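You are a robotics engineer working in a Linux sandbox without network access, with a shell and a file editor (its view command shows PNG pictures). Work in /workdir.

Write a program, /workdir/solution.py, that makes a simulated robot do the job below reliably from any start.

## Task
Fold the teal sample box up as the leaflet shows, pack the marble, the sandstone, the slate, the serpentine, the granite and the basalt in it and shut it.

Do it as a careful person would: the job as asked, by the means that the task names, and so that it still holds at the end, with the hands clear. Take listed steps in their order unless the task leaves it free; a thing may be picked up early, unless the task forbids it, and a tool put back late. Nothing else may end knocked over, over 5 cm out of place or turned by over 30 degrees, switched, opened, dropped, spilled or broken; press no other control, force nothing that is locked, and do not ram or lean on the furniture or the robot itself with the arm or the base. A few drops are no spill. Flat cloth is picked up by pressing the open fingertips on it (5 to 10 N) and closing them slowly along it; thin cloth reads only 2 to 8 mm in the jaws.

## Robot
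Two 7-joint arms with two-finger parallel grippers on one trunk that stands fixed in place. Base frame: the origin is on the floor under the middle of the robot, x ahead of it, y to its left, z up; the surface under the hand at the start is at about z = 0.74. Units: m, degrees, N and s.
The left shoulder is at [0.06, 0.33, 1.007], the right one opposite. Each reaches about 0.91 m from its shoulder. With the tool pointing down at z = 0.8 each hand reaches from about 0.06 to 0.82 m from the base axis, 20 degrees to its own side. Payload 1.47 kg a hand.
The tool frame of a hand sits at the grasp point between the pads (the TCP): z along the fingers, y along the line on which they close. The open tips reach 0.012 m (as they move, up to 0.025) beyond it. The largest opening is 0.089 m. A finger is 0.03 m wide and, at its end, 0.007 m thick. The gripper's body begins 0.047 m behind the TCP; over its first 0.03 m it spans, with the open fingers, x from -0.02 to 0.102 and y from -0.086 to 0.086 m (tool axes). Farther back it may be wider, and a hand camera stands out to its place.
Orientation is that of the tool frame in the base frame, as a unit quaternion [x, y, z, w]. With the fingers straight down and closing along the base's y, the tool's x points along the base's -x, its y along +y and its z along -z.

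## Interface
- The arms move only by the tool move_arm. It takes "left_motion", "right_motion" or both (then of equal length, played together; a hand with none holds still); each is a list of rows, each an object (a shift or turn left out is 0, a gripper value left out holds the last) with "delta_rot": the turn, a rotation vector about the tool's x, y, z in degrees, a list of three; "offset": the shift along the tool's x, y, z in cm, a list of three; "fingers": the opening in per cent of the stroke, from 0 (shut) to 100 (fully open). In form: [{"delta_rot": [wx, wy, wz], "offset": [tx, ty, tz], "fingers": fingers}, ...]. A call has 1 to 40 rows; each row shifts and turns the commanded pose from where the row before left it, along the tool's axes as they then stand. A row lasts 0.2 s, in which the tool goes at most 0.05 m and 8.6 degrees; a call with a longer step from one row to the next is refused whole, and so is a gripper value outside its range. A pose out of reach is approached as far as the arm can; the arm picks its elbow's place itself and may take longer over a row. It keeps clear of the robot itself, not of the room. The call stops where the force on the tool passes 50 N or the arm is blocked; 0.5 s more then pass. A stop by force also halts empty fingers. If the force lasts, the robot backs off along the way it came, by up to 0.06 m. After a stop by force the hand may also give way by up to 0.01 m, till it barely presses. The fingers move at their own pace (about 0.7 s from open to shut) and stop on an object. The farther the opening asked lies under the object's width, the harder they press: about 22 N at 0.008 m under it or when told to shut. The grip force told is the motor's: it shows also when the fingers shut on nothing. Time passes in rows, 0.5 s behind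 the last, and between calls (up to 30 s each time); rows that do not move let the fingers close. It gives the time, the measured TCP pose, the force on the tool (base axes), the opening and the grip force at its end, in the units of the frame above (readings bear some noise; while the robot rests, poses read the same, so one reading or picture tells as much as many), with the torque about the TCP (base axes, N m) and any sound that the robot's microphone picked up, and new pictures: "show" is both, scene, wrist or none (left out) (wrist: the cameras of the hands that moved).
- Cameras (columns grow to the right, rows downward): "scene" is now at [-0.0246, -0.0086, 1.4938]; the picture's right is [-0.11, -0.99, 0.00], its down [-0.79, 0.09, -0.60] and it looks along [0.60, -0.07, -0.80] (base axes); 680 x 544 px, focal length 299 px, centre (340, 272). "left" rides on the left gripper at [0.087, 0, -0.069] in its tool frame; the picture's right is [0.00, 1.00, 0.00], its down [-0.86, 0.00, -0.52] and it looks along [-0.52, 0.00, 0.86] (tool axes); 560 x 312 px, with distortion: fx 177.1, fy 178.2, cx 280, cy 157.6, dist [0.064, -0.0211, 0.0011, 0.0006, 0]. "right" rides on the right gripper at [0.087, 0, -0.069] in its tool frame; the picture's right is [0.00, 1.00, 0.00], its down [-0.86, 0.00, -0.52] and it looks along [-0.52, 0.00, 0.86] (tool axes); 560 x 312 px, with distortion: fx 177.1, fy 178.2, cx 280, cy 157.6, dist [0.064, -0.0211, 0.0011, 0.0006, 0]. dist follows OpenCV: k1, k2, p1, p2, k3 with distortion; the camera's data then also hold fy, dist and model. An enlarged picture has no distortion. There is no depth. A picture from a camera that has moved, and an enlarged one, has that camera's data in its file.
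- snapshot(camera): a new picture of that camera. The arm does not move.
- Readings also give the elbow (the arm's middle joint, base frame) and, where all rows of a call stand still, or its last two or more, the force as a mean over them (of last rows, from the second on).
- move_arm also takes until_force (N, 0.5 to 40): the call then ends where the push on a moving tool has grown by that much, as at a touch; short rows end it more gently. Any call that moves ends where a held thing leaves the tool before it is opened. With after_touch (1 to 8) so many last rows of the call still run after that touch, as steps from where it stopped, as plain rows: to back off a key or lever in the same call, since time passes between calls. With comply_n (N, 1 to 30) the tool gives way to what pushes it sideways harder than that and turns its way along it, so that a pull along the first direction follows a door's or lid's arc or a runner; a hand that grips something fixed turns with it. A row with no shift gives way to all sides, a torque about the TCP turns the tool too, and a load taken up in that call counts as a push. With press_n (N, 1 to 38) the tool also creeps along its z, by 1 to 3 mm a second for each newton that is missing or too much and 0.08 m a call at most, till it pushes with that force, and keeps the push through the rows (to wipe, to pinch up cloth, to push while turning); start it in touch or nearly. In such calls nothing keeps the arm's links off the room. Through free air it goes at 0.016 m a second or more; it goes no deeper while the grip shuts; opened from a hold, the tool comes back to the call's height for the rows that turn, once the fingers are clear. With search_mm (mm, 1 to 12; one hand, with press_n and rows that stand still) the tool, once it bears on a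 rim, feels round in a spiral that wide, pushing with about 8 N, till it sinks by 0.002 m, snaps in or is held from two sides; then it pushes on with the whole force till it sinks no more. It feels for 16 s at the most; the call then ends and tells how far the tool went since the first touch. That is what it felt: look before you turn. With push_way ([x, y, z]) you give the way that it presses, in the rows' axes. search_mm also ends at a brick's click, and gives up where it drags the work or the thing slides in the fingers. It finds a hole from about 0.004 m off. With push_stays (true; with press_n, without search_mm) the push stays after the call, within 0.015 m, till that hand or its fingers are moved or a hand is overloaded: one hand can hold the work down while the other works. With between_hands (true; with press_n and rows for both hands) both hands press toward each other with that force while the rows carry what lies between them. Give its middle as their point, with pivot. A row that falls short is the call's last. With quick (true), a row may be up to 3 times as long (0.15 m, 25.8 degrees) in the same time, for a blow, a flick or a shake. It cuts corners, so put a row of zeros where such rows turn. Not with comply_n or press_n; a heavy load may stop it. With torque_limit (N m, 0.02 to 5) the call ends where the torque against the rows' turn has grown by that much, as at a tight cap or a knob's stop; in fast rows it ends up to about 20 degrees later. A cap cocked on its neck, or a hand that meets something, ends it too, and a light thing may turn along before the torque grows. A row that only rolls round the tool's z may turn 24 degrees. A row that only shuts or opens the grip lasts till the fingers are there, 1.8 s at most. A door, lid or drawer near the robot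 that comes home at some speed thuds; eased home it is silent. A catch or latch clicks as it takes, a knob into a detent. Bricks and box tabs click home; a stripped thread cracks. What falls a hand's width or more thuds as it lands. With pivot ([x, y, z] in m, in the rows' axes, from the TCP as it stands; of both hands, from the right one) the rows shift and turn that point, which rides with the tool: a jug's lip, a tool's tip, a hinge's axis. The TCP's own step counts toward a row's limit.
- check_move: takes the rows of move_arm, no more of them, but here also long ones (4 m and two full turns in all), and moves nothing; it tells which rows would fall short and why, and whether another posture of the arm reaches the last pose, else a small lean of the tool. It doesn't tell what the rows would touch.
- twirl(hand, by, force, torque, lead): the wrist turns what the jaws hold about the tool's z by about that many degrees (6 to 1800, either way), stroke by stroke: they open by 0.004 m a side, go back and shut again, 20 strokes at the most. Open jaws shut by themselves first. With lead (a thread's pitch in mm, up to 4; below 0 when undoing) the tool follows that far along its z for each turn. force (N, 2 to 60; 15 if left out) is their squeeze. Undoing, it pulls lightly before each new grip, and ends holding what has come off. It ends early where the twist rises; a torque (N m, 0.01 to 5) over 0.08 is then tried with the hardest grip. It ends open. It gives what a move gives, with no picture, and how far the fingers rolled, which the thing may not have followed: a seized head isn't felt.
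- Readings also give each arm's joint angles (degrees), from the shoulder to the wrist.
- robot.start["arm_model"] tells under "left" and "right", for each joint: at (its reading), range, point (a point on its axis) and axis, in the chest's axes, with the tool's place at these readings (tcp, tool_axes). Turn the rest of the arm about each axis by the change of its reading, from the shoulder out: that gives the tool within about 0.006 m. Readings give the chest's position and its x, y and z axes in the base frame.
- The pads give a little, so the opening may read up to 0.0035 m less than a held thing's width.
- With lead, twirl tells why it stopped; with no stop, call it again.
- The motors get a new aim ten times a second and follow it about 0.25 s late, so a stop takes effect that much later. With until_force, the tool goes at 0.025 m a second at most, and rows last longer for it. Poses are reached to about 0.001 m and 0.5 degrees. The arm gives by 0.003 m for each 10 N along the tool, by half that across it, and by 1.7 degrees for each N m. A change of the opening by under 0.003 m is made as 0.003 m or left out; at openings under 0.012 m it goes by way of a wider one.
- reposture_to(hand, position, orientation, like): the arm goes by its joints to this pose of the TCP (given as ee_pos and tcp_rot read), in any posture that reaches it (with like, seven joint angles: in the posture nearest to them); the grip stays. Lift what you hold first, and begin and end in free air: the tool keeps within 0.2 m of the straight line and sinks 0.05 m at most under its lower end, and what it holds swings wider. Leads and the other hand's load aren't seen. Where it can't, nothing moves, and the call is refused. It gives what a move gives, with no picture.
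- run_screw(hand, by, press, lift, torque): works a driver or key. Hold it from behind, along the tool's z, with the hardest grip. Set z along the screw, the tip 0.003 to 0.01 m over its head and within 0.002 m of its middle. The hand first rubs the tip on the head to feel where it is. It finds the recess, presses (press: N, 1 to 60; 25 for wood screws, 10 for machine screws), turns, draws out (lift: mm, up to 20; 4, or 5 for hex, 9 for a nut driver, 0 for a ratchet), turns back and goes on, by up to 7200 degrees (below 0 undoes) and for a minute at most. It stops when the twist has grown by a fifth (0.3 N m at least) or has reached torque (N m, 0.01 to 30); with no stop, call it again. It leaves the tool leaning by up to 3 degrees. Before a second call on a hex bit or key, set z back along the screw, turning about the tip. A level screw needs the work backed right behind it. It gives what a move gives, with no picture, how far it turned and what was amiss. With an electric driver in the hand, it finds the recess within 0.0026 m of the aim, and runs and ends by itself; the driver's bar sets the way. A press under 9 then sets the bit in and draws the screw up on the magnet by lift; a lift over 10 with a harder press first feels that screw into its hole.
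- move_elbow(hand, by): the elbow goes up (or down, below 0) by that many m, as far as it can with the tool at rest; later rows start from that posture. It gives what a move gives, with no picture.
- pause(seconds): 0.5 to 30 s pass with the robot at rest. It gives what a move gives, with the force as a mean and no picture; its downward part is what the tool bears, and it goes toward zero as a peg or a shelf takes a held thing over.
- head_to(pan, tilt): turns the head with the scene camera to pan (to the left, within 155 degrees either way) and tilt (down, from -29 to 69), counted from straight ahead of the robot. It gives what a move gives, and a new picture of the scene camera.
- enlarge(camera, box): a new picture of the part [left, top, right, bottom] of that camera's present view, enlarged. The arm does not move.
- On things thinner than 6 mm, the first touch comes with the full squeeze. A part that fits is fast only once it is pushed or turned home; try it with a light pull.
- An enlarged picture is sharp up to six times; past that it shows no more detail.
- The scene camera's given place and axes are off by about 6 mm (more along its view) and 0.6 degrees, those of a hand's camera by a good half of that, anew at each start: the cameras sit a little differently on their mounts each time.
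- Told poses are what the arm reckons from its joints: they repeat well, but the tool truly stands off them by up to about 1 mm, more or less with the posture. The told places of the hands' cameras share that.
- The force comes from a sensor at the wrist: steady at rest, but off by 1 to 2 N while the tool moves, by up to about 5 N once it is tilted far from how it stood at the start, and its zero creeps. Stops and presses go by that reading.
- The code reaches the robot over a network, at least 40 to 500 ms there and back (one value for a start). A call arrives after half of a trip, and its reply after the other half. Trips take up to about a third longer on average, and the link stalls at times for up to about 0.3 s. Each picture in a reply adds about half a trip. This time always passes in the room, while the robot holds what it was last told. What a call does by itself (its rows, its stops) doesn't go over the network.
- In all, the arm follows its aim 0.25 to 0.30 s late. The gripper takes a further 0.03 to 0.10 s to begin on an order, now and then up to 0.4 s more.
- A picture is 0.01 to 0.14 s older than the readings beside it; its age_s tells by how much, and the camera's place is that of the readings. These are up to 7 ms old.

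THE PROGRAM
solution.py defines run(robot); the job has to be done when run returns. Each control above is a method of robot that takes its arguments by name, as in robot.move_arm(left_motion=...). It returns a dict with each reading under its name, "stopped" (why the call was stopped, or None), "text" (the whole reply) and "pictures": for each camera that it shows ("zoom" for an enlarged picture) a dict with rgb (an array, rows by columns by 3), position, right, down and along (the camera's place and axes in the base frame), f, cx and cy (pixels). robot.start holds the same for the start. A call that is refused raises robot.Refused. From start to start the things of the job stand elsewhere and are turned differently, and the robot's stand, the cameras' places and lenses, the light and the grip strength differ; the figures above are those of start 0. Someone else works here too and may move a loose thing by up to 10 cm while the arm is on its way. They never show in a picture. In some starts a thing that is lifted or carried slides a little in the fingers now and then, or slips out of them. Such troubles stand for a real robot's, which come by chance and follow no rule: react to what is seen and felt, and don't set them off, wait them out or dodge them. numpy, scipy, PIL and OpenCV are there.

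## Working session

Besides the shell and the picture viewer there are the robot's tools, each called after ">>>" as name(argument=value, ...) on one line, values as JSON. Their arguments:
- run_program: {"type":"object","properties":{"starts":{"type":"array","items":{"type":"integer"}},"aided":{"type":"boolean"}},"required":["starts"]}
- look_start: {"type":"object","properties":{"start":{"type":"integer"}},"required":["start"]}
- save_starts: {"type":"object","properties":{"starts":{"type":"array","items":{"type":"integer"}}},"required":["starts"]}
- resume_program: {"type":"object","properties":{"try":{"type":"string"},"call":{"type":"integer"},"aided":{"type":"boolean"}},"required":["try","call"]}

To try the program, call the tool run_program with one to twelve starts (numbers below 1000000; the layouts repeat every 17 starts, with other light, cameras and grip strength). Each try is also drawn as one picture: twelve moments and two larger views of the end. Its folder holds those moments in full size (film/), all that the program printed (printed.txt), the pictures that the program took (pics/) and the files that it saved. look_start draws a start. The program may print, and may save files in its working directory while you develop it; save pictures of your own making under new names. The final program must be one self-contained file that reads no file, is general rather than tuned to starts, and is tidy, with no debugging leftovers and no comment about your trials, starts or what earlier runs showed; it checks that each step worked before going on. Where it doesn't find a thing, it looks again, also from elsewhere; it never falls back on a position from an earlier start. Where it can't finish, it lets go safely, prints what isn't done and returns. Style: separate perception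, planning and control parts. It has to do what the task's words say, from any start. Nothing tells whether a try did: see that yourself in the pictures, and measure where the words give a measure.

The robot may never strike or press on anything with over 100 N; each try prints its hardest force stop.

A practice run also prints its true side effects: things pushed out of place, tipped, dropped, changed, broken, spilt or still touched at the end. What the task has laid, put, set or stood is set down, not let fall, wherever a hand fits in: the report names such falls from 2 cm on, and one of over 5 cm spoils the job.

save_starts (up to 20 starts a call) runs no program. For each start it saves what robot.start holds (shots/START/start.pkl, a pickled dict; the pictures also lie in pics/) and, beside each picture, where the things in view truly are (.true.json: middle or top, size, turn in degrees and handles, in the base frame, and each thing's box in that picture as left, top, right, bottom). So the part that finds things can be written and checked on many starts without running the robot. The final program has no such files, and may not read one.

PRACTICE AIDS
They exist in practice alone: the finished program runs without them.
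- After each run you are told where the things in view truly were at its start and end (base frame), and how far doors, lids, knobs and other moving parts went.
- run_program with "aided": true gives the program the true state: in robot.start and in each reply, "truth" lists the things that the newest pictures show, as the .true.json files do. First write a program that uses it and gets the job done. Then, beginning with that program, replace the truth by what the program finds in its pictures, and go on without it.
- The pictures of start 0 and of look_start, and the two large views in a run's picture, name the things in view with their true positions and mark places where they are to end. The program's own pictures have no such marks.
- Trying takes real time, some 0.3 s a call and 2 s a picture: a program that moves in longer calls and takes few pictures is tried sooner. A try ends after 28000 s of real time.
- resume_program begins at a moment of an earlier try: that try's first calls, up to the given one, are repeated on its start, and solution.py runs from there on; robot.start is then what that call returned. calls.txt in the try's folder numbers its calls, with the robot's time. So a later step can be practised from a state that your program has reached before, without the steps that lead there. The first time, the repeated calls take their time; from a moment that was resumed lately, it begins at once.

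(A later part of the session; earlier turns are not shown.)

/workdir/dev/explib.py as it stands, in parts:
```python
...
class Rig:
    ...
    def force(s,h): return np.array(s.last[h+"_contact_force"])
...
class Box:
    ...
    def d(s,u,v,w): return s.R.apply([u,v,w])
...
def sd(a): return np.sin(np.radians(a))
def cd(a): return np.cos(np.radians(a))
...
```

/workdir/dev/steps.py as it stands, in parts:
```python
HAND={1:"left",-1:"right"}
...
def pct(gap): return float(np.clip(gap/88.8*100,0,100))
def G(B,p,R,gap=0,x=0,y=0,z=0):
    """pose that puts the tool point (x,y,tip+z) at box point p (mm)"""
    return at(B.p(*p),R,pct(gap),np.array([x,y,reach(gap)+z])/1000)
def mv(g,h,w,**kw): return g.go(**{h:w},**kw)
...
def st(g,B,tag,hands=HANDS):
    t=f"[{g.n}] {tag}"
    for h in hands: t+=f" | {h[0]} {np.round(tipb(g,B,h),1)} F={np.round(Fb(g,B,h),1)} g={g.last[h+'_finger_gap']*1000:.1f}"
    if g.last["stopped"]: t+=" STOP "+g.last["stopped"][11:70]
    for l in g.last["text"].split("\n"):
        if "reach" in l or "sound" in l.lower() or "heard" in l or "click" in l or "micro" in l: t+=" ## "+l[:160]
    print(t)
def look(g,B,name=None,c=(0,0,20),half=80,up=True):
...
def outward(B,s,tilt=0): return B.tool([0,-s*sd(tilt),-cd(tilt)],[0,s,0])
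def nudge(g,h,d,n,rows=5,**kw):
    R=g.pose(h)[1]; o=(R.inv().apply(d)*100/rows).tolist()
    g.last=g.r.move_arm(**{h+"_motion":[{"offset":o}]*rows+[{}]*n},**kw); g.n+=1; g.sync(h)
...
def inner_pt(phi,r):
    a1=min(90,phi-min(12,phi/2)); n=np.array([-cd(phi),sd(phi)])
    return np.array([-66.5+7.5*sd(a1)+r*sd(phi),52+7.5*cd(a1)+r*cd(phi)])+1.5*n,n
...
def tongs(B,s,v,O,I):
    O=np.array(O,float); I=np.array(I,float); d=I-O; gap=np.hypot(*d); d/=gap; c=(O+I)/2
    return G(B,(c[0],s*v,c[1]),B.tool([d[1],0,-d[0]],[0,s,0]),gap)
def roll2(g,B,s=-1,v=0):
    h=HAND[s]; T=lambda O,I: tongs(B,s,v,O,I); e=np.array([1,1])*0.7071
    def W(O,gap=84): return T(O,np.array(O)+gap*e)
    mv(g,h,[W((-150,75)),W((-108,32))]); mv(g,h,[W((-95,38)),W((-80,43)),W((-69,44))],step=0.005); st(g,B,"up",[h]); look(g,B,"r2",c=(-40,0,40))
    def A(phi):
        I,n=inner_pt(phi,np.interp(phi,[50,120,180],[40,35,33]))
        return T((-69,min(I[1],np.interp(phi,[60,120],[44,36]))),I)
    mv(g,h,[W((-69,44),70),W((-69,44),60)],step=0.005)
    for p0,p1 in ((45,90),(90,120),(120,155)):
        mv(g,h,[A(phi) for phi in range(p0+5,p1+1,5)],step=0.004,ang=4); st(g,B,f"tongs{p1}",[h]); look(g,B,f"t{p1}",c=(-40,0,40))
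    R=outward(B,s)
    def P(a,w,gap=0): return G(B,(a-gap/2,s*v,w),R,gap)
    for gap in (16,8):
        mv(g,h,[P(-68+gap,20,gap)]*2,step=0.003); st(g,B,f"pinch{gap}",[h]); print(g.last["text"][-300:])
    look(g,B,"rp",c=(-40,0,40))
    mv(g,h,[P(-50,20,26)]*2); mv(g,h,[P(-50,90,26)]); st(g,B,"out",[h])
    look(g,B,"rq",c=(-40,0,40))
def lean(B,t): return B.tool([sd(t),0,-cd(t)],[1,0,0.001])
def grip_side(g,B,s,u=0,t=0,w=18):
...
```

>>> resume_program(try="028_start0", call=89, aided=true)

```text
start 0: the program ran to its end; ended at 224 s after 13 calls; force stops 0; side effects: samplebox left side is still touched; samplebox inner is still touched; picture: runs/029_start0/film.png
truly, at the start (base frame, m): teal sample box middle [0.529, -0.088, 0.741], turned -84.0 degrees; marble middle [0.521, 0.16, 0.75], turned -40.0 degrees; teal sample box inside top [0.531, -0.088, 0.743], turned -84.0 degrees; sandstone middle [0.584, -0.371, 0.75], turned -15.0 degrees; slate middle [0.697, -0.277, 0.75], turned 101.0 degrees; serpentine middle [0.545, 0.295, 0.75], turned 49.0 degrees; granite middle [0.441, 0.14, 0.75], turned 69.0 degrees; basalt middle [0.435, -0.288, 0.75], turned -105.0 degrees; teal sample box left front ear middle [0.422, 0.038, 0.741], turned to -0.0 degrees (shut 90.0, open 0.0); teal sample box left side middle [0.514, 0.048, 0.741], turned to 0.0 degrees (shut 90.0, open 0.0); teal sample box right side middle [0.545, -0.224, 0.741], turned to 0.0 degrees (shut 90.0, open 0.0); teal sample box right back ear middle [0.636, -0.214, 0.741], turned to 0.0 degrees (shut 90.0, open 0.0); teal sample box right front ear middle [0.453, -0.234, 0.741], turned to -0.0 degrees (shut 90.0, open 0.0); teal sample box left back ear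 middle [0.605, 0.059, 0.741], turned to 0.0 degrees (shut 90.0, open 0.0); teal sample box front wall middle [0.438, -0.098, 0.741], turned to -0.0 degrees (shut 90.0, open 0.0); teal sample box wall top middle [0.409, -0.102, 0.741], turned to -0.0 degrees (shut 90.0, open 0.0)
truly, at the end (base frame, m): teal sample box middle [0.515, -0.098, 0.741], turned -90.0 degrees; marble middle [0.521, 0.16, 0.75], turned -40.0 degrees; teal sample box inside top [0.516, -0.098, 0.743], turned -90.0 degrees; sandstone middle [0.584, -0.371, 0.75], turned -15.0 degrees; serpentine middle [0.545, 0.295, 0.75], turned 49.0 degrees; granite middle [0.441, 0.14, 0.75], turned 69.0 degrees; basalt middle [0.435, -0.288, 0.75], turned -105.0 degrees; teal sample box inner wall middle [0.463, -0.098, 0.769], turned to 63.1 degrees (shut 90.0, open 0.0); teal sample box wall top middle [0.45, -0.098, 0.792], turned to 96.5 degrees (shut 90.0, open 0.0); teal sample box front wall middle [0.447, -0.098, 0.767], turned to 88.8 degrees (shut 90.0, open 0.0); teal sample box left side middle [0.514, 0.014, 0.767], turned to 89.9 degrees (shut 90.0, open 0.0); teal sample box left back ear middle [0.605, 0.021, 0.767], turned to -12.4 degrees (shut 90.0, open 0.0); teal sample box left front ear middle [0.45, -0.016, 0.767], turned to 89.5 degrees (shut 90.0, open 0.0); teal sample box right front ear middle [0.452, -0.18, 0.767], turned to 89.5 degrees (shut 90.0, open 0.0); teal sample box right side middle [0.516, -0.209, 0.767], turned to 90.0 degrees (shut 90.0, open 0.0); teal sample box back wall middle [0.607, -0.097, 0.741], turned to 0.0 degrees (shut 90.0, open 0.0)
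truly, parts that move: teal sample box left front ear turns from 90 (shut) to 0 (open) degrees: -0 at the start, -0 to 108.8 on the way, 89.5 at the end; teal sample box left side turns from 90 (shut) to 0 (open) degrees: 0 at the start, 0 to 90 on the way, 89.9 at the end; teal sample box right side turns from 90 (shut) to 0 (open) degrees: 0 at the start, 0 to 90 on the way, 90 at the end; teal sample box right back ear turns from 90 (shut) to 0 (open) degrees: 0 at the start, 0 to 0 on the way, 0 at the end; teal sample box right front ear turns from 90 (shut) to 0 (open) degrees: -0 at the start, -0 to 100.5 on the way, 89.5 at the end; teal sample box left back ear turns from 90 (shut) to 0 (open) degrees: 0 at the start, -12.4 to 0 on the way, -12.4 at the end; teal sample box front wall turns from 90 (shut) to 0 (open) degrees: -0 at the start, -0 to 91.2 on the way, 88.8 at the end; teal sample box wall top turns from 90 (shut) to 0 (open) degrees: -0 at the start, -0 to 97.5 on the way, 96.5 at the end
[1] push | l [ 35.6 110.4  18.2] F=[-5.1 -1.   3.7] g=3.2 | r [-41.9   6.5  23.6] F=[7.6 1.4 5. ] g=0.0
   T: inner=62.1 top=97.2 fwall=88.8 Lside=90.0 Lbear=-12.4 Lfear=89.5 Rfear=89.5 Rside=90.0 box=[0.53, -0.095, 0.741] -85.0 tilt 0
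[4] push | l [ 33.9 109.5  18. ] F=[-6.4 -1.3  5.2] g=3.2 | r [-45.1   6.9  23.5] F=[9.1 1.3 5.2] g=0.0
   T: inner=62.3 top=97.1 fwall=88.8 Lside=90.0 Lbear=-12.4 Lfear=89.5 Rfear=89.5 Rside=90.0 box=[0.527, -0.095, 0.741] -86.0 tilt 0
[6] push | l [ 32.5 108.3  18.1] F=[-8.  -2.3  4.8] g=3.6 | r [-47.7   7.1  23.5] F=[10.6  2.3  4. ] g=0.0
   T: inner=62.5 top=96.9 fwall=88.8 Lside=90.0 Lbear=-12.4 Lfear=89.5 Rfear=89.5 Rside=90.0 box=[0.524, -0.096, 0.741] -86.0 tilt 0
[8] push | l [ 31.1 107.2  18. ] F=[-11.   -2.3   6.4] g=4.0 | r [-50.9   7.7  23.6] F=[12.4  2.9  2.2] g=0.0
   T: inner=62.7 top=96.8 fwall=88.8 Lside=90.0 Lbear=-12.4 Lfear=89.5 Rfear=89.5 Rside=90.0 box=[0.521, -0.097, 0.741] -87.0 tilt 0
[10] push | l [ 30.  106.4  18.1] F=[-11.8  -3.5   6.3] g=4.3 | r [-53.9   7.9  23.8] F=[14.2  4.1  2.2] g=0.0
   T: inner=62.9 top=96.7 fwall=88.8 Lside=89.9 Lbear=-12.4 Lfear=89.5 Rfear=89.5 Rside=90.0 box=[0.518, -0.097, 0.741] -88.0 tilt 0
[12] push | l [ 28.9 105.3  18.2] F=[-13.4  -4.1   6.7] g=5.3 | r [-57.2   8.4  24.3] F=[14.6  4.1  3.2] g=0.0
   T: inner=63.1 top=96.5 fwall=88.8 Lside=89.9 Lbear=-12.4 Lfear=89.5 Rfear=89.5 Rside=90.0 box=[0.515, -0.098, 0.741] -90.0 tilt 0
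t: 223.7
left_ee_pos: [0.5522, 0.015, 0.7835]
left_tcp_rot: [0.999, 0.039, -0.004, 0.002]
left_contact_force: [-12.9, -5.6, 6.7]
left_ft_torque: [-0.14, 0.05, -0.64]
left_finger_gap: 0.0053
left_gripper_force: 20.4
left_joint angles: [33.8, 35.2, -1.5, 99.6, 1.9, 45.5, 35.8]
left_elbow: [0.237, 0.213, 1.216]
right_ee_pos: [0.4765, -0.0915, 0.7892]
right_tcp_rot: [0.744, -0.668, 0.005, -0.016]
righ
```

```bash
cd /workdir; cat > dev/e10.py <<'E'
def main(g):
    B=Box([0.535,-0.093],6.4)
    for k in range(6):
        nudge(g,"right",B.d(-0.003,0,0.003 if k<5 else -0.005),0,rows=3); st(g,B,"push"); look(g,B,f"p{k}",up=False)
        if "click" in g.last["text"] or abs(g.force("right")[0])>22: break
E
cat dev/explib.py dev/kin.py dev/steps.py dev/e10.py > solution.py
```

```text
(no output)
```

>>> resume_program(try="028_start0", call=89, aided=true)

```text
start 0: the program ran to its end; ended at 224 s after 13 calls; force stops 0; side effects: samplebox left side is still touched; samplebox inner is still touched; picture: runs/030_start0/film.png
truly, at the start (base frame, m): teal sample box middle [0.529, -0.088, 0.741], turned -84.0 degrees; marble middle [0.521, 0.16, 0.75], turned -40.0 degrees; teal sample box inside top [0.531, -0.088, 0.743], turned -84.0 degrees; sandstone middle [0.584, -0.371, 0.75], turned -15.0 degrees; slate middle [0.697, -0.277, 0.75], turned 101.0 degrees; serpentine middle [0.545, 0.295, 0.75], turned 49.0 degrees; granite middle [0.441, 0.14, 0.75], turned 69.0 degrees; basalt middle [0.435, -0.288, 0.75], turned -105.0 degrees; teal sample box left front ear middle [0.422, 0.038, 0.741], turned to -0.0 degrees (shut 90.0, open 0.0); teal sample box left side middle [0.514, 0.048, 0.741], turned to 0.0 degrees (shut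 90.0, open 0.0); teal sample box right side middle [0.545, -0.224, 0.741], turned to 0.0 degrees (shut 90.0, open 0.0); teal sample box right back ear middle [0.636, -0.214, 0.741], turned to 0.0 degrees (shut 90.0, open 0.0); teal sample box right front ear middle [0.453, -0.234, 0.741], turned to -0.0 degrees (shut 90.0, open 0.0); teal sample box left back ear middle [0.605, 0.059, 0.741], turned to 0.0 degrees (shut 90.0, open 0.0); teal sample box front wall middle [0.438, -0.098, 0.741], turned to -0.0 degrees (shut 90.0, open 0.0); teal sample box wall top middle [0.409, -0.102, 0.741], turned to -0.0 degrees (shut 90.0, open 0.0)
truly, at the end (base frame, m): teal sample box middle [0.521, -0.094, 0.741], turned -88.0 degrees; marble middle [0.521, 0.16, 0.75], turned -40.0 degrees; teal sample box inside top [0.523, -0.094, 0.743], turned -88.0 degrees; sandstone middle [0.584, -0.371, 0.75], turned -15.0 degrees; serpentine middle [0.545, 0.295, 0.75], turned 49.0 degrees; granite middle [0.441, 0.14, 0.75], turned 69.0 degrees; basalt middle [0.435, -0.288, 0.75], turned -105.0 degrees; teal sample box wall top middle [0.457, -0.096, 0.792], turned to 95.9 degrees (shut 90.0, open 0.0); teal sample box inner wall middle [0.473, -0.096, 0.77], turned to 55.5 degrees (shut 90.0, open 0.0); teal sample box front wall middle [0.454, -0.097, 0.767], turned to 88.5 degrees (shut 90.0, open 0.0); teal sample box left side middle [0.517, 0.017, 0.767], turned to 89.8 degrees (shut 90.0, open 0.0); teal sample box left back ear middle [0.608, 0.027, 0.767], turned to -12.4 degrees (shut 90.0, open 0.0); teal sample box left front ear middle [0.455, -0.014, 0.767], turned to 89.5 degrees (shut 90.0, open 0.0); teal sample box right side middle [0.525, -0.206, 0.767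], turned to 89.9 degrees (shut 90.0, open 0.0); teal sample box back wall middle [0.614, -0.091, 0.741], turned to 0.0 degrees (shut 90.0, open 0.0); teal sample box left lid wing middle [0.699, 0.038, 0.742], turned to 0.1 degrees (shut 90.0, open 0.0)
truly, parts that move: teal sample box left front ear turns from 90 (shut) to 0 (open) degrees: -0 at the start, -0 to 89.5 on the way, 89.5 at the end; teal sample box left side turns from 90 (shut) to 0 (open) degrees: 0 at the start, 0 to 90 on the way, 89.8 at the end; teal sample box right side turns from 90 (shut) to 0 (open) degrees: 0 at the start, 0 to 90 on the way, 89.9 at the end; teal sample box right back ear turns from 90 (shut) to 0 (open) degrees: 0 at the start, 0 to 0 on the way, 0 at the end; teal sample box right front ear turns from 90 (shut) to 0 (open) degrees: -0 at the start, -0 to -0 on the way, -0 at the end; teal sample box left back ear turns from 90 (shut) to 0 (open) degrees: 0 at the start, -12.4 to 0 on the way, -12.4 at the end; teal sample box front wall turns from 90 (shut) to 0 (open) degrees: -0 at the start, -0 to 88.8 on the way, 88.5 at the end; teal sample box wall top turns from 90 (shut) to 0 (open) degrees: -0 at the start, -0 to 97.5 on the way, 95.9 at the end
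[1] push | l [ 35.  109.6  18.1] F=[-5.8 -1.3  4.2] g=3.2 | r [-43.1   6.5  24. ] F=[6.7 2.  1.6] g=0.0
   T: inner=61.3 top=96.7 fwall=88.8 Lside=90.0 Lbear=-12.4 Lfear=89.5 Rside=90.0 bwall=0.0 Lwing=0.1 box=[0.529, -0.095, 0.741] -85.0 tilt 0
[4] push | l [ 33.9 109.6  18. ] F=[-7.3 -0.6  5.4] g=3.6 | r [-45.4   6.   25.6] F=[ 7.6  1.7 -0.2] g=0.0
   T: inner=61.3 top=96.5 fwall=88.7 Lside=90.0 Lbear=-12.4 Lfear=89.5 Rside=90.0 bwall=0.0 Lwing=0.1 box=[0.527, -0.095, 0.741] -86.0 tilt 0
[6] push | l [ 33.6 109.7  18.1] F=[-7.5 -0.4  5.2] g=3.6 | r [-47.9   5.9  28.8] F=[ 8.4  1.3 -0.3] g=0.0
   T: top=96.2 inner=59.8 fwall=88.7 Lside=89.9 Lbear=-12.4 Lfear=89.5 Rside=90.0 bwall=0.0 Lwing=0.1 box=[0.525, -0.094, 0.741] -87.0 tilt 0
[8] push | l [ 33.3 109.7  18. ] F=[-7.5 -0.7  4.6] g=4.0 | r [-50.6   5.5  32.6] F=[8.7 1.  1. ] g=0.0
   T: top=95.8 inner=55.3 fwall=88.5 Lside=89.9 Lbear=-12.4 Lfear=89.5 Rside=90.0 bwall=0.0 Lwing=0.1 box=[0.523, -0.094, 0.741] -87.0 tilt 0
[10] push | l [ 33.  109.3  18. ] F=[-7.9 -0.7  5.1] g=4.3 | r [-52.8   5.4  36.4] F=[9.3 0.7 1.4] g=0.0
   T: top=94.3 inner=49.5 Lside=89.8 fwall=88.2 Lbear=-12.4 Lfear=89.5 Rside=90.0 bwall=0.0 Lwing=0.1 box=[0.521, -0.094, 0.741] -88.0 tilt 0
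[12] push | l [ 33.  109.3  18. ] F=[-8.1 -0.7  5.3] g=4.3 | r [-53.9   5.5  35.6] F=[10.2 -1.   7.5] g=0.0
   T: top=95.6 inner=55.5 fwall=88.5 Lside=89.8 Lbear=-12.4 Lfear=89.5 Rside=89.9 bwall=0.0 Lwing=0.1 box=[0.521, -0.094, 0.741] -88.0 tilt 0
```

```bash
cd /workdir; python3 - <<'E'
s=open('dev/steps.py').read()
i=s.index("def roll2("); j=s.index("def lean(")
s=s[:i]+'''def unroll(g,B,s=-1,v=0):
    h=HAND[s]; R=outward(B,s)
    mv(g,h,[G(B,(u,s*v,w),R) for u,w in ((-30,30),(-26,50),(-32,70),(-50,95),(-70,115))],step=0.012); look(g,B,"r1",c=(-40,0,40))
def roll2(g,B,s=-1,v=0):
    h=HAND[s]
    def T(I,tau,gap): return tongs(B,s,v,np.array(I)-gap*np.array([cd(tau),sd(tau)]),I)
    mv(g,h,[T((-95,115),40,56),T((-78,84),40,56)])
    mv(g,h,[T((-68,74),40,56),T((-50,70),36,56),T((-34,64),28,56)],step=0.005,ang=4); st(g,B,"up",[h]); look(g,B,"r2",c=(-40,0,40),up=False)
    def A(phi):
        I,n=inner_pt(phi,np.interp(phi,[90,160],[35,38])); I=I-n*np.interp(phi,[90,150],[2,4])
        tau=np.interp(phi,[90,130],[22,0]); return T(I,tau,(I[0]+np.interp(phi,[90,140],[76,69]))/cd(tau))
    for p0,p1 in ((85,120),(120,155)):
        mv(g,h,[A(phi) for phi in range(p0+5,p1+1,5)],step=0.004,ang=4); st(g,B,f"tongs{p1}",[h]); look(g,B,f"t{p1}",c=(-40,0,40),up=False)
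    R=outward(B,s)
    for c,gap in ((-58,16),(-60,8),(-62,0)):
        mv(g,h,[G(B,(c,s*v,15),R,20)[:2]+(pct(gap),)]*3,step=0.003); st(g,B,f"pinch{gap}",[h]); look(g,B,up=False)
    Image.fromarray(g.r.snapshot(camera=h)["pictures"][h]["rgb"]).save("cam.png")
'''+s[j:]
open('dev/steps.py','w').write(s)
E
cat > dev/e10.py <<'E'
def main(g):
    B=Box([0.535,-0.093],6.4)
    g.r.pause(seconds=2); g.cmd["right"]=G(B,(-46,5,16),outward(B,-1))[:2]
    unroll(g,B,v=-5); roll2(g,B,v=-5)
E
cat dev/explib.py dev/kin.py dev/steps.py dev/e10.py > solution.py
```

```text
(no output)
```

>>> resume_program(try="028_start0", call=89, aided=true)

```text
start 0: the program ran to its end; ended at 238 s after 18 calls; force stops 0; side effects: samplebox front is still touched; samplebox inner is still touched; samplebox left side is still touched; picture: runs/031_start0/film.png
truly, at the start (base frame, m): teal sample box middle [0.529, -0.088, 0.741], turned -84.0 degrees; marble middle [0.521, 0.16, 0.75], turned -40.0 degrees; teal sample box inside top [0.531, -0.088, 0.743], turned -84.0 degrees; sandstone middle [0.584, -0.371, 0.75], turned -15.0 degrees; slate middle [0.697, -0.277, 0.75], turned 101.0 degrees; serpentine middle [0.545, 0.295, 0.75], turned 49.0 degrees; granite middle [0.441, 0.14, 0.75], turned 69.0 degrees; basalt middle [0.435, -0.288, 0.75], turned -105.0 degrees; teal sample box left front ear middle [0.422, 0.038, 0.741], turned to -0.0 degrees (shut 90.0, open 0.0); teal sample box left side middle [0.514, 0.048, 0.741], turned to 0.0 degrees (shut 90.0, open 0.0); teal sample box right side middle [0.545, -0.224, 0.741], turned to 0.0 degrees (shut 90.0, open 0.0); teal sample box right back ear middle [0.636, -0.214, 0.741], turned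 to 0.0 degrees (shut 90.0, open 0.0); teal sample box right front ear middle [0.453, -0.234, 0.741], turned to -0.0 degrees (shut 90.0, open 0.0); teal sample box left back ear middle [0.605, 0.059, 0.741], turned to 0.0 degrees (shut 90.0, open 0.0); teal sample box front wall middle [0.438, -0.098, 0.741], turned to -0.0 degrees (shut 90.0, open 0.0); teal sample box wall top middle [0.409, -0.102, 0.741], turned to -0.0 degrees (shut 90.0, open 0.0)
truly, at the end (base frame, m): teal sample box middle [0.534, -0.093, 0.741], turned -84.0 degrees; marble middle [0.521, 0.16, 0.75], turned -40.0 degrees; teal sample box inside top [0.535, -0.093, 0.743], turned -84.0 degrees; sandstone middle [0.584, -0.371, 0.75], turned -15.0 degrees; serpentine middle [0.545, 0.295, 0.75], turned 49.0 degrees; granite middle [0.441, 0.14, 0.75], turned 69.0 degrees; basalt middle [0.435, -0.288, 0.75], turned -105.0 degrees; teal sample box inner wall middle [0.482, -0.099, 0.79], turned to 57.7 degrees (shut 90.0, open 0.0); teal sample box wall top middle [0.455, -0.102, 0.793], turned to 60.9 degrees (shut 90.0, open 0.0); teal sample box front wall middle [0.46, -0.101, 0.766], turned to 72.9 degrees (shut 90.0, open 0.0); teal sample box left side middle [0.522, 0.018, 0.767], turned to 89.9 degrees (shut 90.0, open 0.0); teal sample box left back ear middle [0.612, 0.033, 0.767], turned to -12.4 degrees (shut 90.0, open 0.0); teal sample box left front ear middle [0.462, -0.018, 0.767], turned to 89.3 degrees (shut 90.0, open 0.0); teal sample box back wall middle [0.625, -0.083, 0.741], turned to -0.0 degrees (shut 90.0, open 0.0); teal sample box right side middle [0.545, -0.204, 0.767], turned to 89.5 degrees (shut 90.0, open 0.0); teal sample box left lid wing middle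 [0.701, 0.051, 0.742], turned to 0.1 degrees (shut 90.0, open 0.0)
truly, parts that move: teal sample box left front ear turns from 90 (shut) to 0 (open) degrees: -0 at the start, -0 to 89.5 on the way, 89.3 at the end; teal sample box left side turns from 90 (shut) to 0 (open) degrees: 0 at the start, 0 to 90 on the way, 89.9 at the end; teal sample box right side turns from 90 (shut) to 0 (open) degrees: 0 at the start, 0 to 90 on the way, 89.5 at the end; teal sample box right back ear turns from 90 (shut) to 0 (open) degrees: 0 at the start, 0 to 0 on the way, 0 at the end; teal sample box right front ear turns from 90 (shut) to 0 (open) degrees: -0 at the start, -0 to 88.2 on the way, 87.9 at the end; teal sample box left back ear turns from 90 (shut) to 0 (open) degrees: 0 at the start, -12.4 to 0 on the way, -12.4 at the end; teal sample box front wall turns from 90 (shut) to 0 (open) degrees: -0 at the start, -0 to 88.8 on the way, 72.9 at the end; teal sample box wall top turns from 90 (shut) to 0 (open) degrees: -0 at the start, -0 to 97.5 on the way, 60.9 at the end
   T: Lside=89.9 Lbear=-12.4 inner=32.7 top=56.0 Lfear=89.3 fwall=52.2 bwall=0.0 Lwing=0.1 box=[0.535, -0.093, 0.741] -84.0 tilt 0
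[5] up | r [-60.    5.4  51.1] F=[-0.6 -0.8  0. ] g=55.9
   T: inner=35.3 top=64.3 Lside=89.8 fwall=63.5 Lbear=-12.4 Lfear=89.3 bwall=0.0 Rside=85.8 box=[0.535, -0.093, 0.741] -83.0 tilt 0
[7] tongs120 | r [-51.7   5.6  35.3] F=[-3.6 -2.7  6.3] g=54.8
   T: inner=49.3 top=57.0 fwall=72.6 Lside=89.9 Lbear=-12.4 Lfear=89.3 Rfear=88.2 bwall=-0.0 box=[0.537, -0.093, 0.741] -83.0 tilt 0
[9] tongs155 | r [-52.1   5.9  29.9] F=[ 1.6 -2.6 15.9] g=54.4
   T: inner=55.0 top=59.2 fwall=73.8 Lside=89.9 Lbear=-12.4 Lfear=89.3 bwall=-0.1 Rside=87.5 box=[0.537, -0.093, 0.742] -83.0 tilt 0
[11] pinch16 | r [-52.4   5.8  27.8] F=[ 3.2 -2.7 14.7] g=54.0
   T: inner=57.2 top=59.3 fwall=73.8 Lside=89.9 Lbear=-12.4 Lfear=89.3 bwall=-0.1 Rside=88.3 box=[0.537, -0.093, 0.742] -83.0 tilt 0
[13] pinch8 | r [-54.4   6.   27. ] F=[ 3.6 -2.2 12.8] g=54.0
   T: inner=57.6 top=60.0 fwall=73.5 Lside=90.0 Lbear=-12.4 Lfear=89.3 bwall=-0.1 Rside=88.9 box=[0.535, -0.093, 0.742] -84.0 tilt 0
[15] pinch0 | r [-55.9   6.2  26.5] F=[ 5.4 -1.5 11.7] g=54.0
   T: inner=57.6 top=60.6 fwall=73.0 Lside=89.9 Lbear=-12.4 Lfear=89.3 bwall=-0.0 Rside=89.3 box=[0.534, -0.093, 0.741] -84.0 tilt 0
```

```bash
cd /workdir && ls . dev runs | head -120
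```

```text
.:
dev
pics
runs
shots
solution.py
start0
v

dev:
e1.py
e10.py
e2.py
e3.py
e4.py
e5.py
e6.py
e7.py
e8.py
e9.py
explib.py
kin.py
mont.py
pr.sh
rect.py
steps.py

runs:
002_start0
003_start0
004_start0
005_start0
006_start0
007_start0
008_start0
009_start0
010_start0
011_start0
012_start0
013_start0
014_start0
015_start0
016_start0
017_start0
018_start0
019_start0
020_start0
021_start0
022_start0
023_start0
024_start0
025_start0
026_start0
027_start0
028_start0
029_start0
030_start0
031_start0
```

```bash
cd /workdir && cat dev/explib.py dev/kin.py
```

```text
import numpy as np, pickle, cv2, time
from scipy.spatial.transform import Rotation as Rot
from PIL import Image
np.set_printoptions(precision=4,suppress=True,linewidth=200)
HANDS=("left","right")
def unit(v):
    v=np.asarray(v,float); return v/np.linalg.norm(v)
def tool(z,x):
    z=unit(z); x=np.asarray(x,float); x=unit(x-(x@z)*z)
    return Rot.from_matrix(np.column_stack([x,np.cross(z,x),z]))
def proj(P,X):
    d=np.asarray(X,float)-P["position"]
    x=d@P["right"]/(d@P["along"]); y=d@P["down"]/(d@P["along"])
    if "dist" in P:
        k1,k2,p1,p2,k3=P["dist"]; r2=x*x+y*y; g=1+k1*r2+k2*r2*r2+k3*r2**3
        x,y=x*g+2*p1*x*y+p2*(r2+2*x*x), y*g+p1*(r2+2*y*y)+2*p2*x*y
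    return np.stack([P["cx"]+P["f"]*x,P["cy"]+P.get("fy",P["f"])*y],-1)
class Bad(Exception): pass
class Rig:
    lenient=False; verbose=True; carry=False
    def __init__(s,robot):
        s.r=robot; s.last=robot.start; s.cmd={}; s.n=0
        for h in HANDS: s.sync(h)
        s.cam=robot.start.get("pictures",{}).get("scene")
    def pose(s,h): return np.array(s.last[h+"_ee_pos"]),Rot.from_quat(s.last[h+"_tcp_rot"])
    def sync(s,h): s.cmd[h]=s.pose(h)
    def force(s,h): return np.array(s.last[h+"_contact_force"])
    def go(s,left=None,right=None,step=0.045,ang=8,log=None,**kw):
        """each: list of (p,R,fingers or None); lists of equal length"""
        plan={h:w for h,w in (("left",left),("right",right)) if w is not None}
        owner=[]; rows={h:[] for h in plan}; cur={h:s.cmd[h] for h in plan}
        for k in range(max(len(w) for w in plan.values())):
            n=1; tg={}
            for h,w in plan.items():
                p,R,f=w[min(k,len(w)-1)]
                p=cur[h][0] if p is None else np.asarray(p,float); R=cur[h][1] if R is None else R
                tg[h]=(p,R,f)
                n=max(n,int(np.ceil(max(np.linalg.norm(p-cur[h][0])/step,np.degrees((cur[h][1].inv()*R).magnitude())/ang)-1e-6)))
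            owner+=[k]*n
            for h,(p,R,f) in tg.items():
                p0,Rc=cur[h]; rv=(Rc.inv()*R).as_rotvec()/n
                for i in range(n):
                    row={"offset":(Rc.inv().apply((p-p0)/n)*100).tolist(),"delta_rot":np.degrees(rv).tolist()}
                    if f is not None: row["fingers"]=float(f)
                    rows[h].append(row); Rc=Rc*Rot.from_rotvec(rv)
                cur[h]=(p,R)
        N=len(next(iter(rows.values())))
        for i in range(0,N,40):
            s.last=s.r.move_arm(**{h+"_motion":rows[h][i:i+40] for h in rows},**kw); s.n+=1
            if s.last["stopped"]: break
        if s.last["stopped"] and "held thing left" in s.last["stopped"] and not s.carry:
            import re
            m=re.search(r"row (\d+)",s.last["stopped"]); k=owner[min(N-1,i+int(m.group(1))-1)] if m else owner[-1]
            print("   (left the tool)",k)
            for h in plan: s.sync(h)
            return s.go(**{h:w[min(k,len(w)-1):] for h,w in plan.items()},step=step,ang=ang,log=log,**kw)
        if (s.last["stopped"] and "as was asked" not in s.last["stopped"]) or "out of reach" in s.last["text"]:
            print(f"!! [{s.n}]",s.last["stopped"],[l for l in s.last["text"].split("\n") if "out of reach" in l])
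            if not s.lenient: raise Bad()
        if s.last["stopped"]:
            for h in plan: s.sync(h)
        else: s.cmd.update(cur)
        if log is not None: s.log(log,plan)
        return s.last
    def log(s,tag,hands=HANDS):
        t=f"[{s.n}] {tag} t={s.last['t']}"
        for h in hands:
            p,R=s.pose(h)
            t+=f" | {h[0]} err={np.round((p-s.cmd[h][0])*1000,1)} a={np.degrees((R.inv()*s.cmd[h][1]).magnitude()):.1f} F={s.force(h)} gap={s.last[h+'_finger_gap']}"
        if s.last["stopped"]: t+=" STOP "+str(s.last["stopped"])[:150]
        for k in s.last:
            if "sound" in k or "heard" in k: t+=f" {k}={s.last[k]}"
        print(t)
    def head(s,pan,tilt):
        s.last=s.r.head_to(pan=pan,tilt=tilt); s.cam=s.last["pictures"]["scene"]; s.n+=1
    def zoom(s,X,half,name=None):
        if s.cam is None: s.cam=s.r.snapshot(camera="scene")["pictures"]["scene"]; s.n+=1
        u,v=proj(s.cam,X)
        r=s.r.enlarge(camera="scene",box=[int(u-half),int(v-half*.8),int(u+half),int(v+half*.8)]); s.n+=1
        if name: Image.fromarray(r["pictures"]["zoom"]["rgb"]).save(name+".png")
        return r
def things(r):
    t=r.get("truth",[])
    if isinstance(t,dict): t=t.get("things",t)
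    return {x["name"]:x for x in t}
def angles(r):
    T=things(r); o=[]
    for k,x in T.items():
        if "now" in x: o.append(f"{k.replace('teal sample box ','')}={x['now']}")
    b=T.get("teal sample box")
    if b: o.append(f"box={b['centre']} {b['yaw']} tilt {b['tilt']}")
    return "; ".join(o)
class Box:
    def __init__(s,c,yaw,z=0.74):
        s.o=np.array([c[0],c[1],z]); s.R=Rot.from_euler("z",yaw,degrees=True)
    def p(s,u,v,w): return s.o+s.R.apply(np.array([u,v,w])/1000)
    def d(s,u,v,w): return s.R.apply([u,v,w])
    def inv(s,p): return s.R.inv().apply(p-s.o)*1000
    def tool(s,z,x): return s.R*tool(z,x)
def sd(a): return np.sin(np.radians(a))
def cd(a): return np.cos(np.radians(a))
TIP=0.0245
def at(p,R,f=None,off=(0,0,TIP)): return (p-R.apply(off),R,f)
def tip(g,h,off=(0,0,TIP)):
    p,R=g.pose(h); return p+R.apply(off)
def rep(g,h,p,R,seed=None,tries=30):
    K=g.K[h]; best=None; rng=np.random.default_rng(0); nat=NAT[h] if seed is None else np.radians(seed)
    for t in range(tries):
        q,ok=K.ik(p,R,nat+rng.normal(0,0.6 if t else 0,7),pull=nat)
        if ok and (best is None or np.abs(q-nat).sum()<np.abs(best-nat).sum()): best=q
    g.last=g.r.reposture_to(hand=h,position=list(map(float,p)),orientation=R.as_quat().tolist(),like=np.degrees(best).tolist()); g.cmd[h]=(np.array(p),R); g.n+=1
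    print(f"[{g.n}] rep",h,np.round(np.degrees(best)),g.last[h+"_joint angles"])
def setup(robot):
    g=Rig(robot); g.K={h:Kin(START0,h) for h in HANDS}; return g
def show(g,B,tag,hands=HANDS,off=(0,0,TIP)):
    t=f"[{g.n}] {tag}"
    for h in hands:
        t+=f" | {h[0]} {np.round(B.inv(tip(g,h,off)),1)} F={np.round(B.R.inv().apply(g.force(h)),1)}"
    if g.last["stopped"]: t+=" STOP "+g.last["stopped"][:60]
    for l in g.last["text"].split("\n"):
        if "reach" in l or "sound" in l or "heard" in l or "click" in l: t+=" ## "+l[:160]
    print(t)
def hold(g,h,n,way=None,rows=8):
    kw={} if way is None else {"push_way":g.cmd[h][1].inv().apply(way).tolist()}
    g.last=g.r.move_arm(**{h+"_motion":[{}]*rows},press_n=n,push_stays=True,**kw); g.n+=1; g.sync(h)

def run(robot):
    g=setup(robot)
    try: main(g)
    except Bad:
        p=(g.pose("left")[0]+g.pose("right")[0])/2; print(angles(g.zoom(p,90,"bad")))
class Kin:
    def __init__(s,start,h,model=None):
        m=(model or start["arm_model"])[h]
        C=np.array(start["chest axes"]).T; c=np.array(start["chest position"])
        s.q0=np.radians(m["at"]); s.lim=np.radians(m["range"])
        s.pt=np.array(m["point"])@C.T+c; s.ax=np.array(m["axis"])@C.T; s.ax/=np.linalg.norm(s.ax,axis=1)[:,None]
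        s.tcp=C@np.array(m["tcp"])+c; s.R0=Rot.from_matrix(C@np.array(m["tool_axes"]).T).as_matrix()
        s.K=np.array([[[0,-a[2],a[1]],[a[2],0,-a[0]],[-a[1],a[0],0]] for a in s.ax]); s.K2=s.K@s.K
    def fk(s,q):
        R=np.eye(3); t=np.zeros(3); P=np.zeros((7,3)); A=np.zeros((7,3)); d=q-s.q0
        Rs=np.eye(3)+np.sin(d)[:,None,None]*s.K+(1-np.cos(d))[:,None,None]*s.K2
        for i in range(7):
            P[i]=R@s.pt[i]+t; A[i]=R@s.ax[i]
            R=R@Rs[i]; t=P[i]-R@s.pt[i]
        return R@s.tcp+t,R@s.R0,P,A
    def ik(s,p,R,q,it=60,margin=0.05,pull=None):
        R=R.as_matrix() if hasattr(R,"as_matrix") else R
        q=np.array(q,float); lo=s.lim[:,0]+margin; hi=s.lim[:,1]-margin
        for k in range(it):
            x,M,P,A=s.fk(q)
            e=np.r_[p-x,0.3*cv2.Rodrigues(R@M.T)[0].ravel()]
            if np.linalg.norm(e)<2e-4 and (pull is None or k>12): return q,True
            J=np.vstack([np.cross(A,x-P).T,0.3*A.T])
            Ji=J.T@np.linalg.inv(J@J.T+1e-4*np.eye(6))
            dq=Ji@e
            if pull is not None and k<=12: dq+=(np.eye(7)-Ji@J)@(0.3*(pull-q))
            q=np.clip(q+dq*min(1,0.4/(np.abs(dq).max()+1e-9)),lo,hi)
        return q,False
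NAT={"left":np.radians([25,0,0,100,0,70,0]),"right":np.radians([25,0,0,100,0,70,0])}

START0={'arm_model': {'left': {'at': [26.43, -5.35, 2.2, 121.85, 0.17, 63.58, -151.4], 'range': [[-175.0, 175.0], [-116.0, 118.0], [-175.0, 175.0], [-3.0, 181.0], [-175.0, 175.0], [-95.0, 178.0], [-175.0, 175.0]], 'point': [[0.06, 0.33, 0.0], [0.06, 0.33, 0.0], [0.0355, 0.3422, 0.2917], [0.0814, 0.3171, 0.2966], [0.381, 0.154, 0.2131], [0.381, 0.154, 0.2131], [0.4477, 0.1178, 0.116]], 'axis': [[0.0, 0.0, -1.0], [0.445, 0.8955, 0.0], [0.0835, -0.0415, -0.9956], [0.479, 0.8778, 0.0036], [-0.7863, 0.4273, 0.4462], [0.4778, 0.8785, 0.0009], [0.0008, -0.0015, 1.0]], 'slides': [False, False, False, False, False, False, False], 'tcp': [0.4475, 0.118, -0.0338], 'tool_axes': [[-1.0, -0.0011, 0.0008], [-0.0011, 1.0, 0.0015], [-0.0008, 0.0015, -1.0]]}, 'right': {'at': [-70.48, 25.94, 87.59, 105.37, -26.9, 75.04, -155.77], 'range': [[-175.0, 175.0], [-116.0, 118.0], [-175.0, 175.0], [-3.0, 181.0], [-175.0, 175.0], [-95.0, 178.0], [-175.0, 175.0]], 'point': [[0.06, -0.33, 0.0], [0.06, -0.33, 0.0], [0.1028, -0.4508, 0.2635], [0.1529, -0.4351, 0.2625], [0.4853, -0.3239, 0.2416], [0.4853, -0.3239, 0.2416], [0.5548, -0.2926, 0.1448]], 'axis': [[0.0, 0.0, 1.0], [0.9425, 0.3341, 0.0], [0.1461, -0.4123, 0.8993], [-0.2606, 0.8609, 0.437], [0.8814, 0.3968, -0.2561], [-0.4106, 0.9118, -0.0004], [0.0021, 0.0005, -1.0]], 'slides': [False, False, False, False, False, False, False], 'tcp': [0.5551, -0.2926, -0.005], 'tool_axes': [[-1.0, -0.0003, -0.002], [-0.0003, 1.0, 0.0005], [0.0021, 0.0005, -1.0]]}}, 'chest axes': [[1.0, -0.0002, 0.0], [0.0002, 1.0, 0.0], [0.0, 0.0, 1.0]], 'chest position': [-0.0001, 0.0001, 1.0072]}
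```

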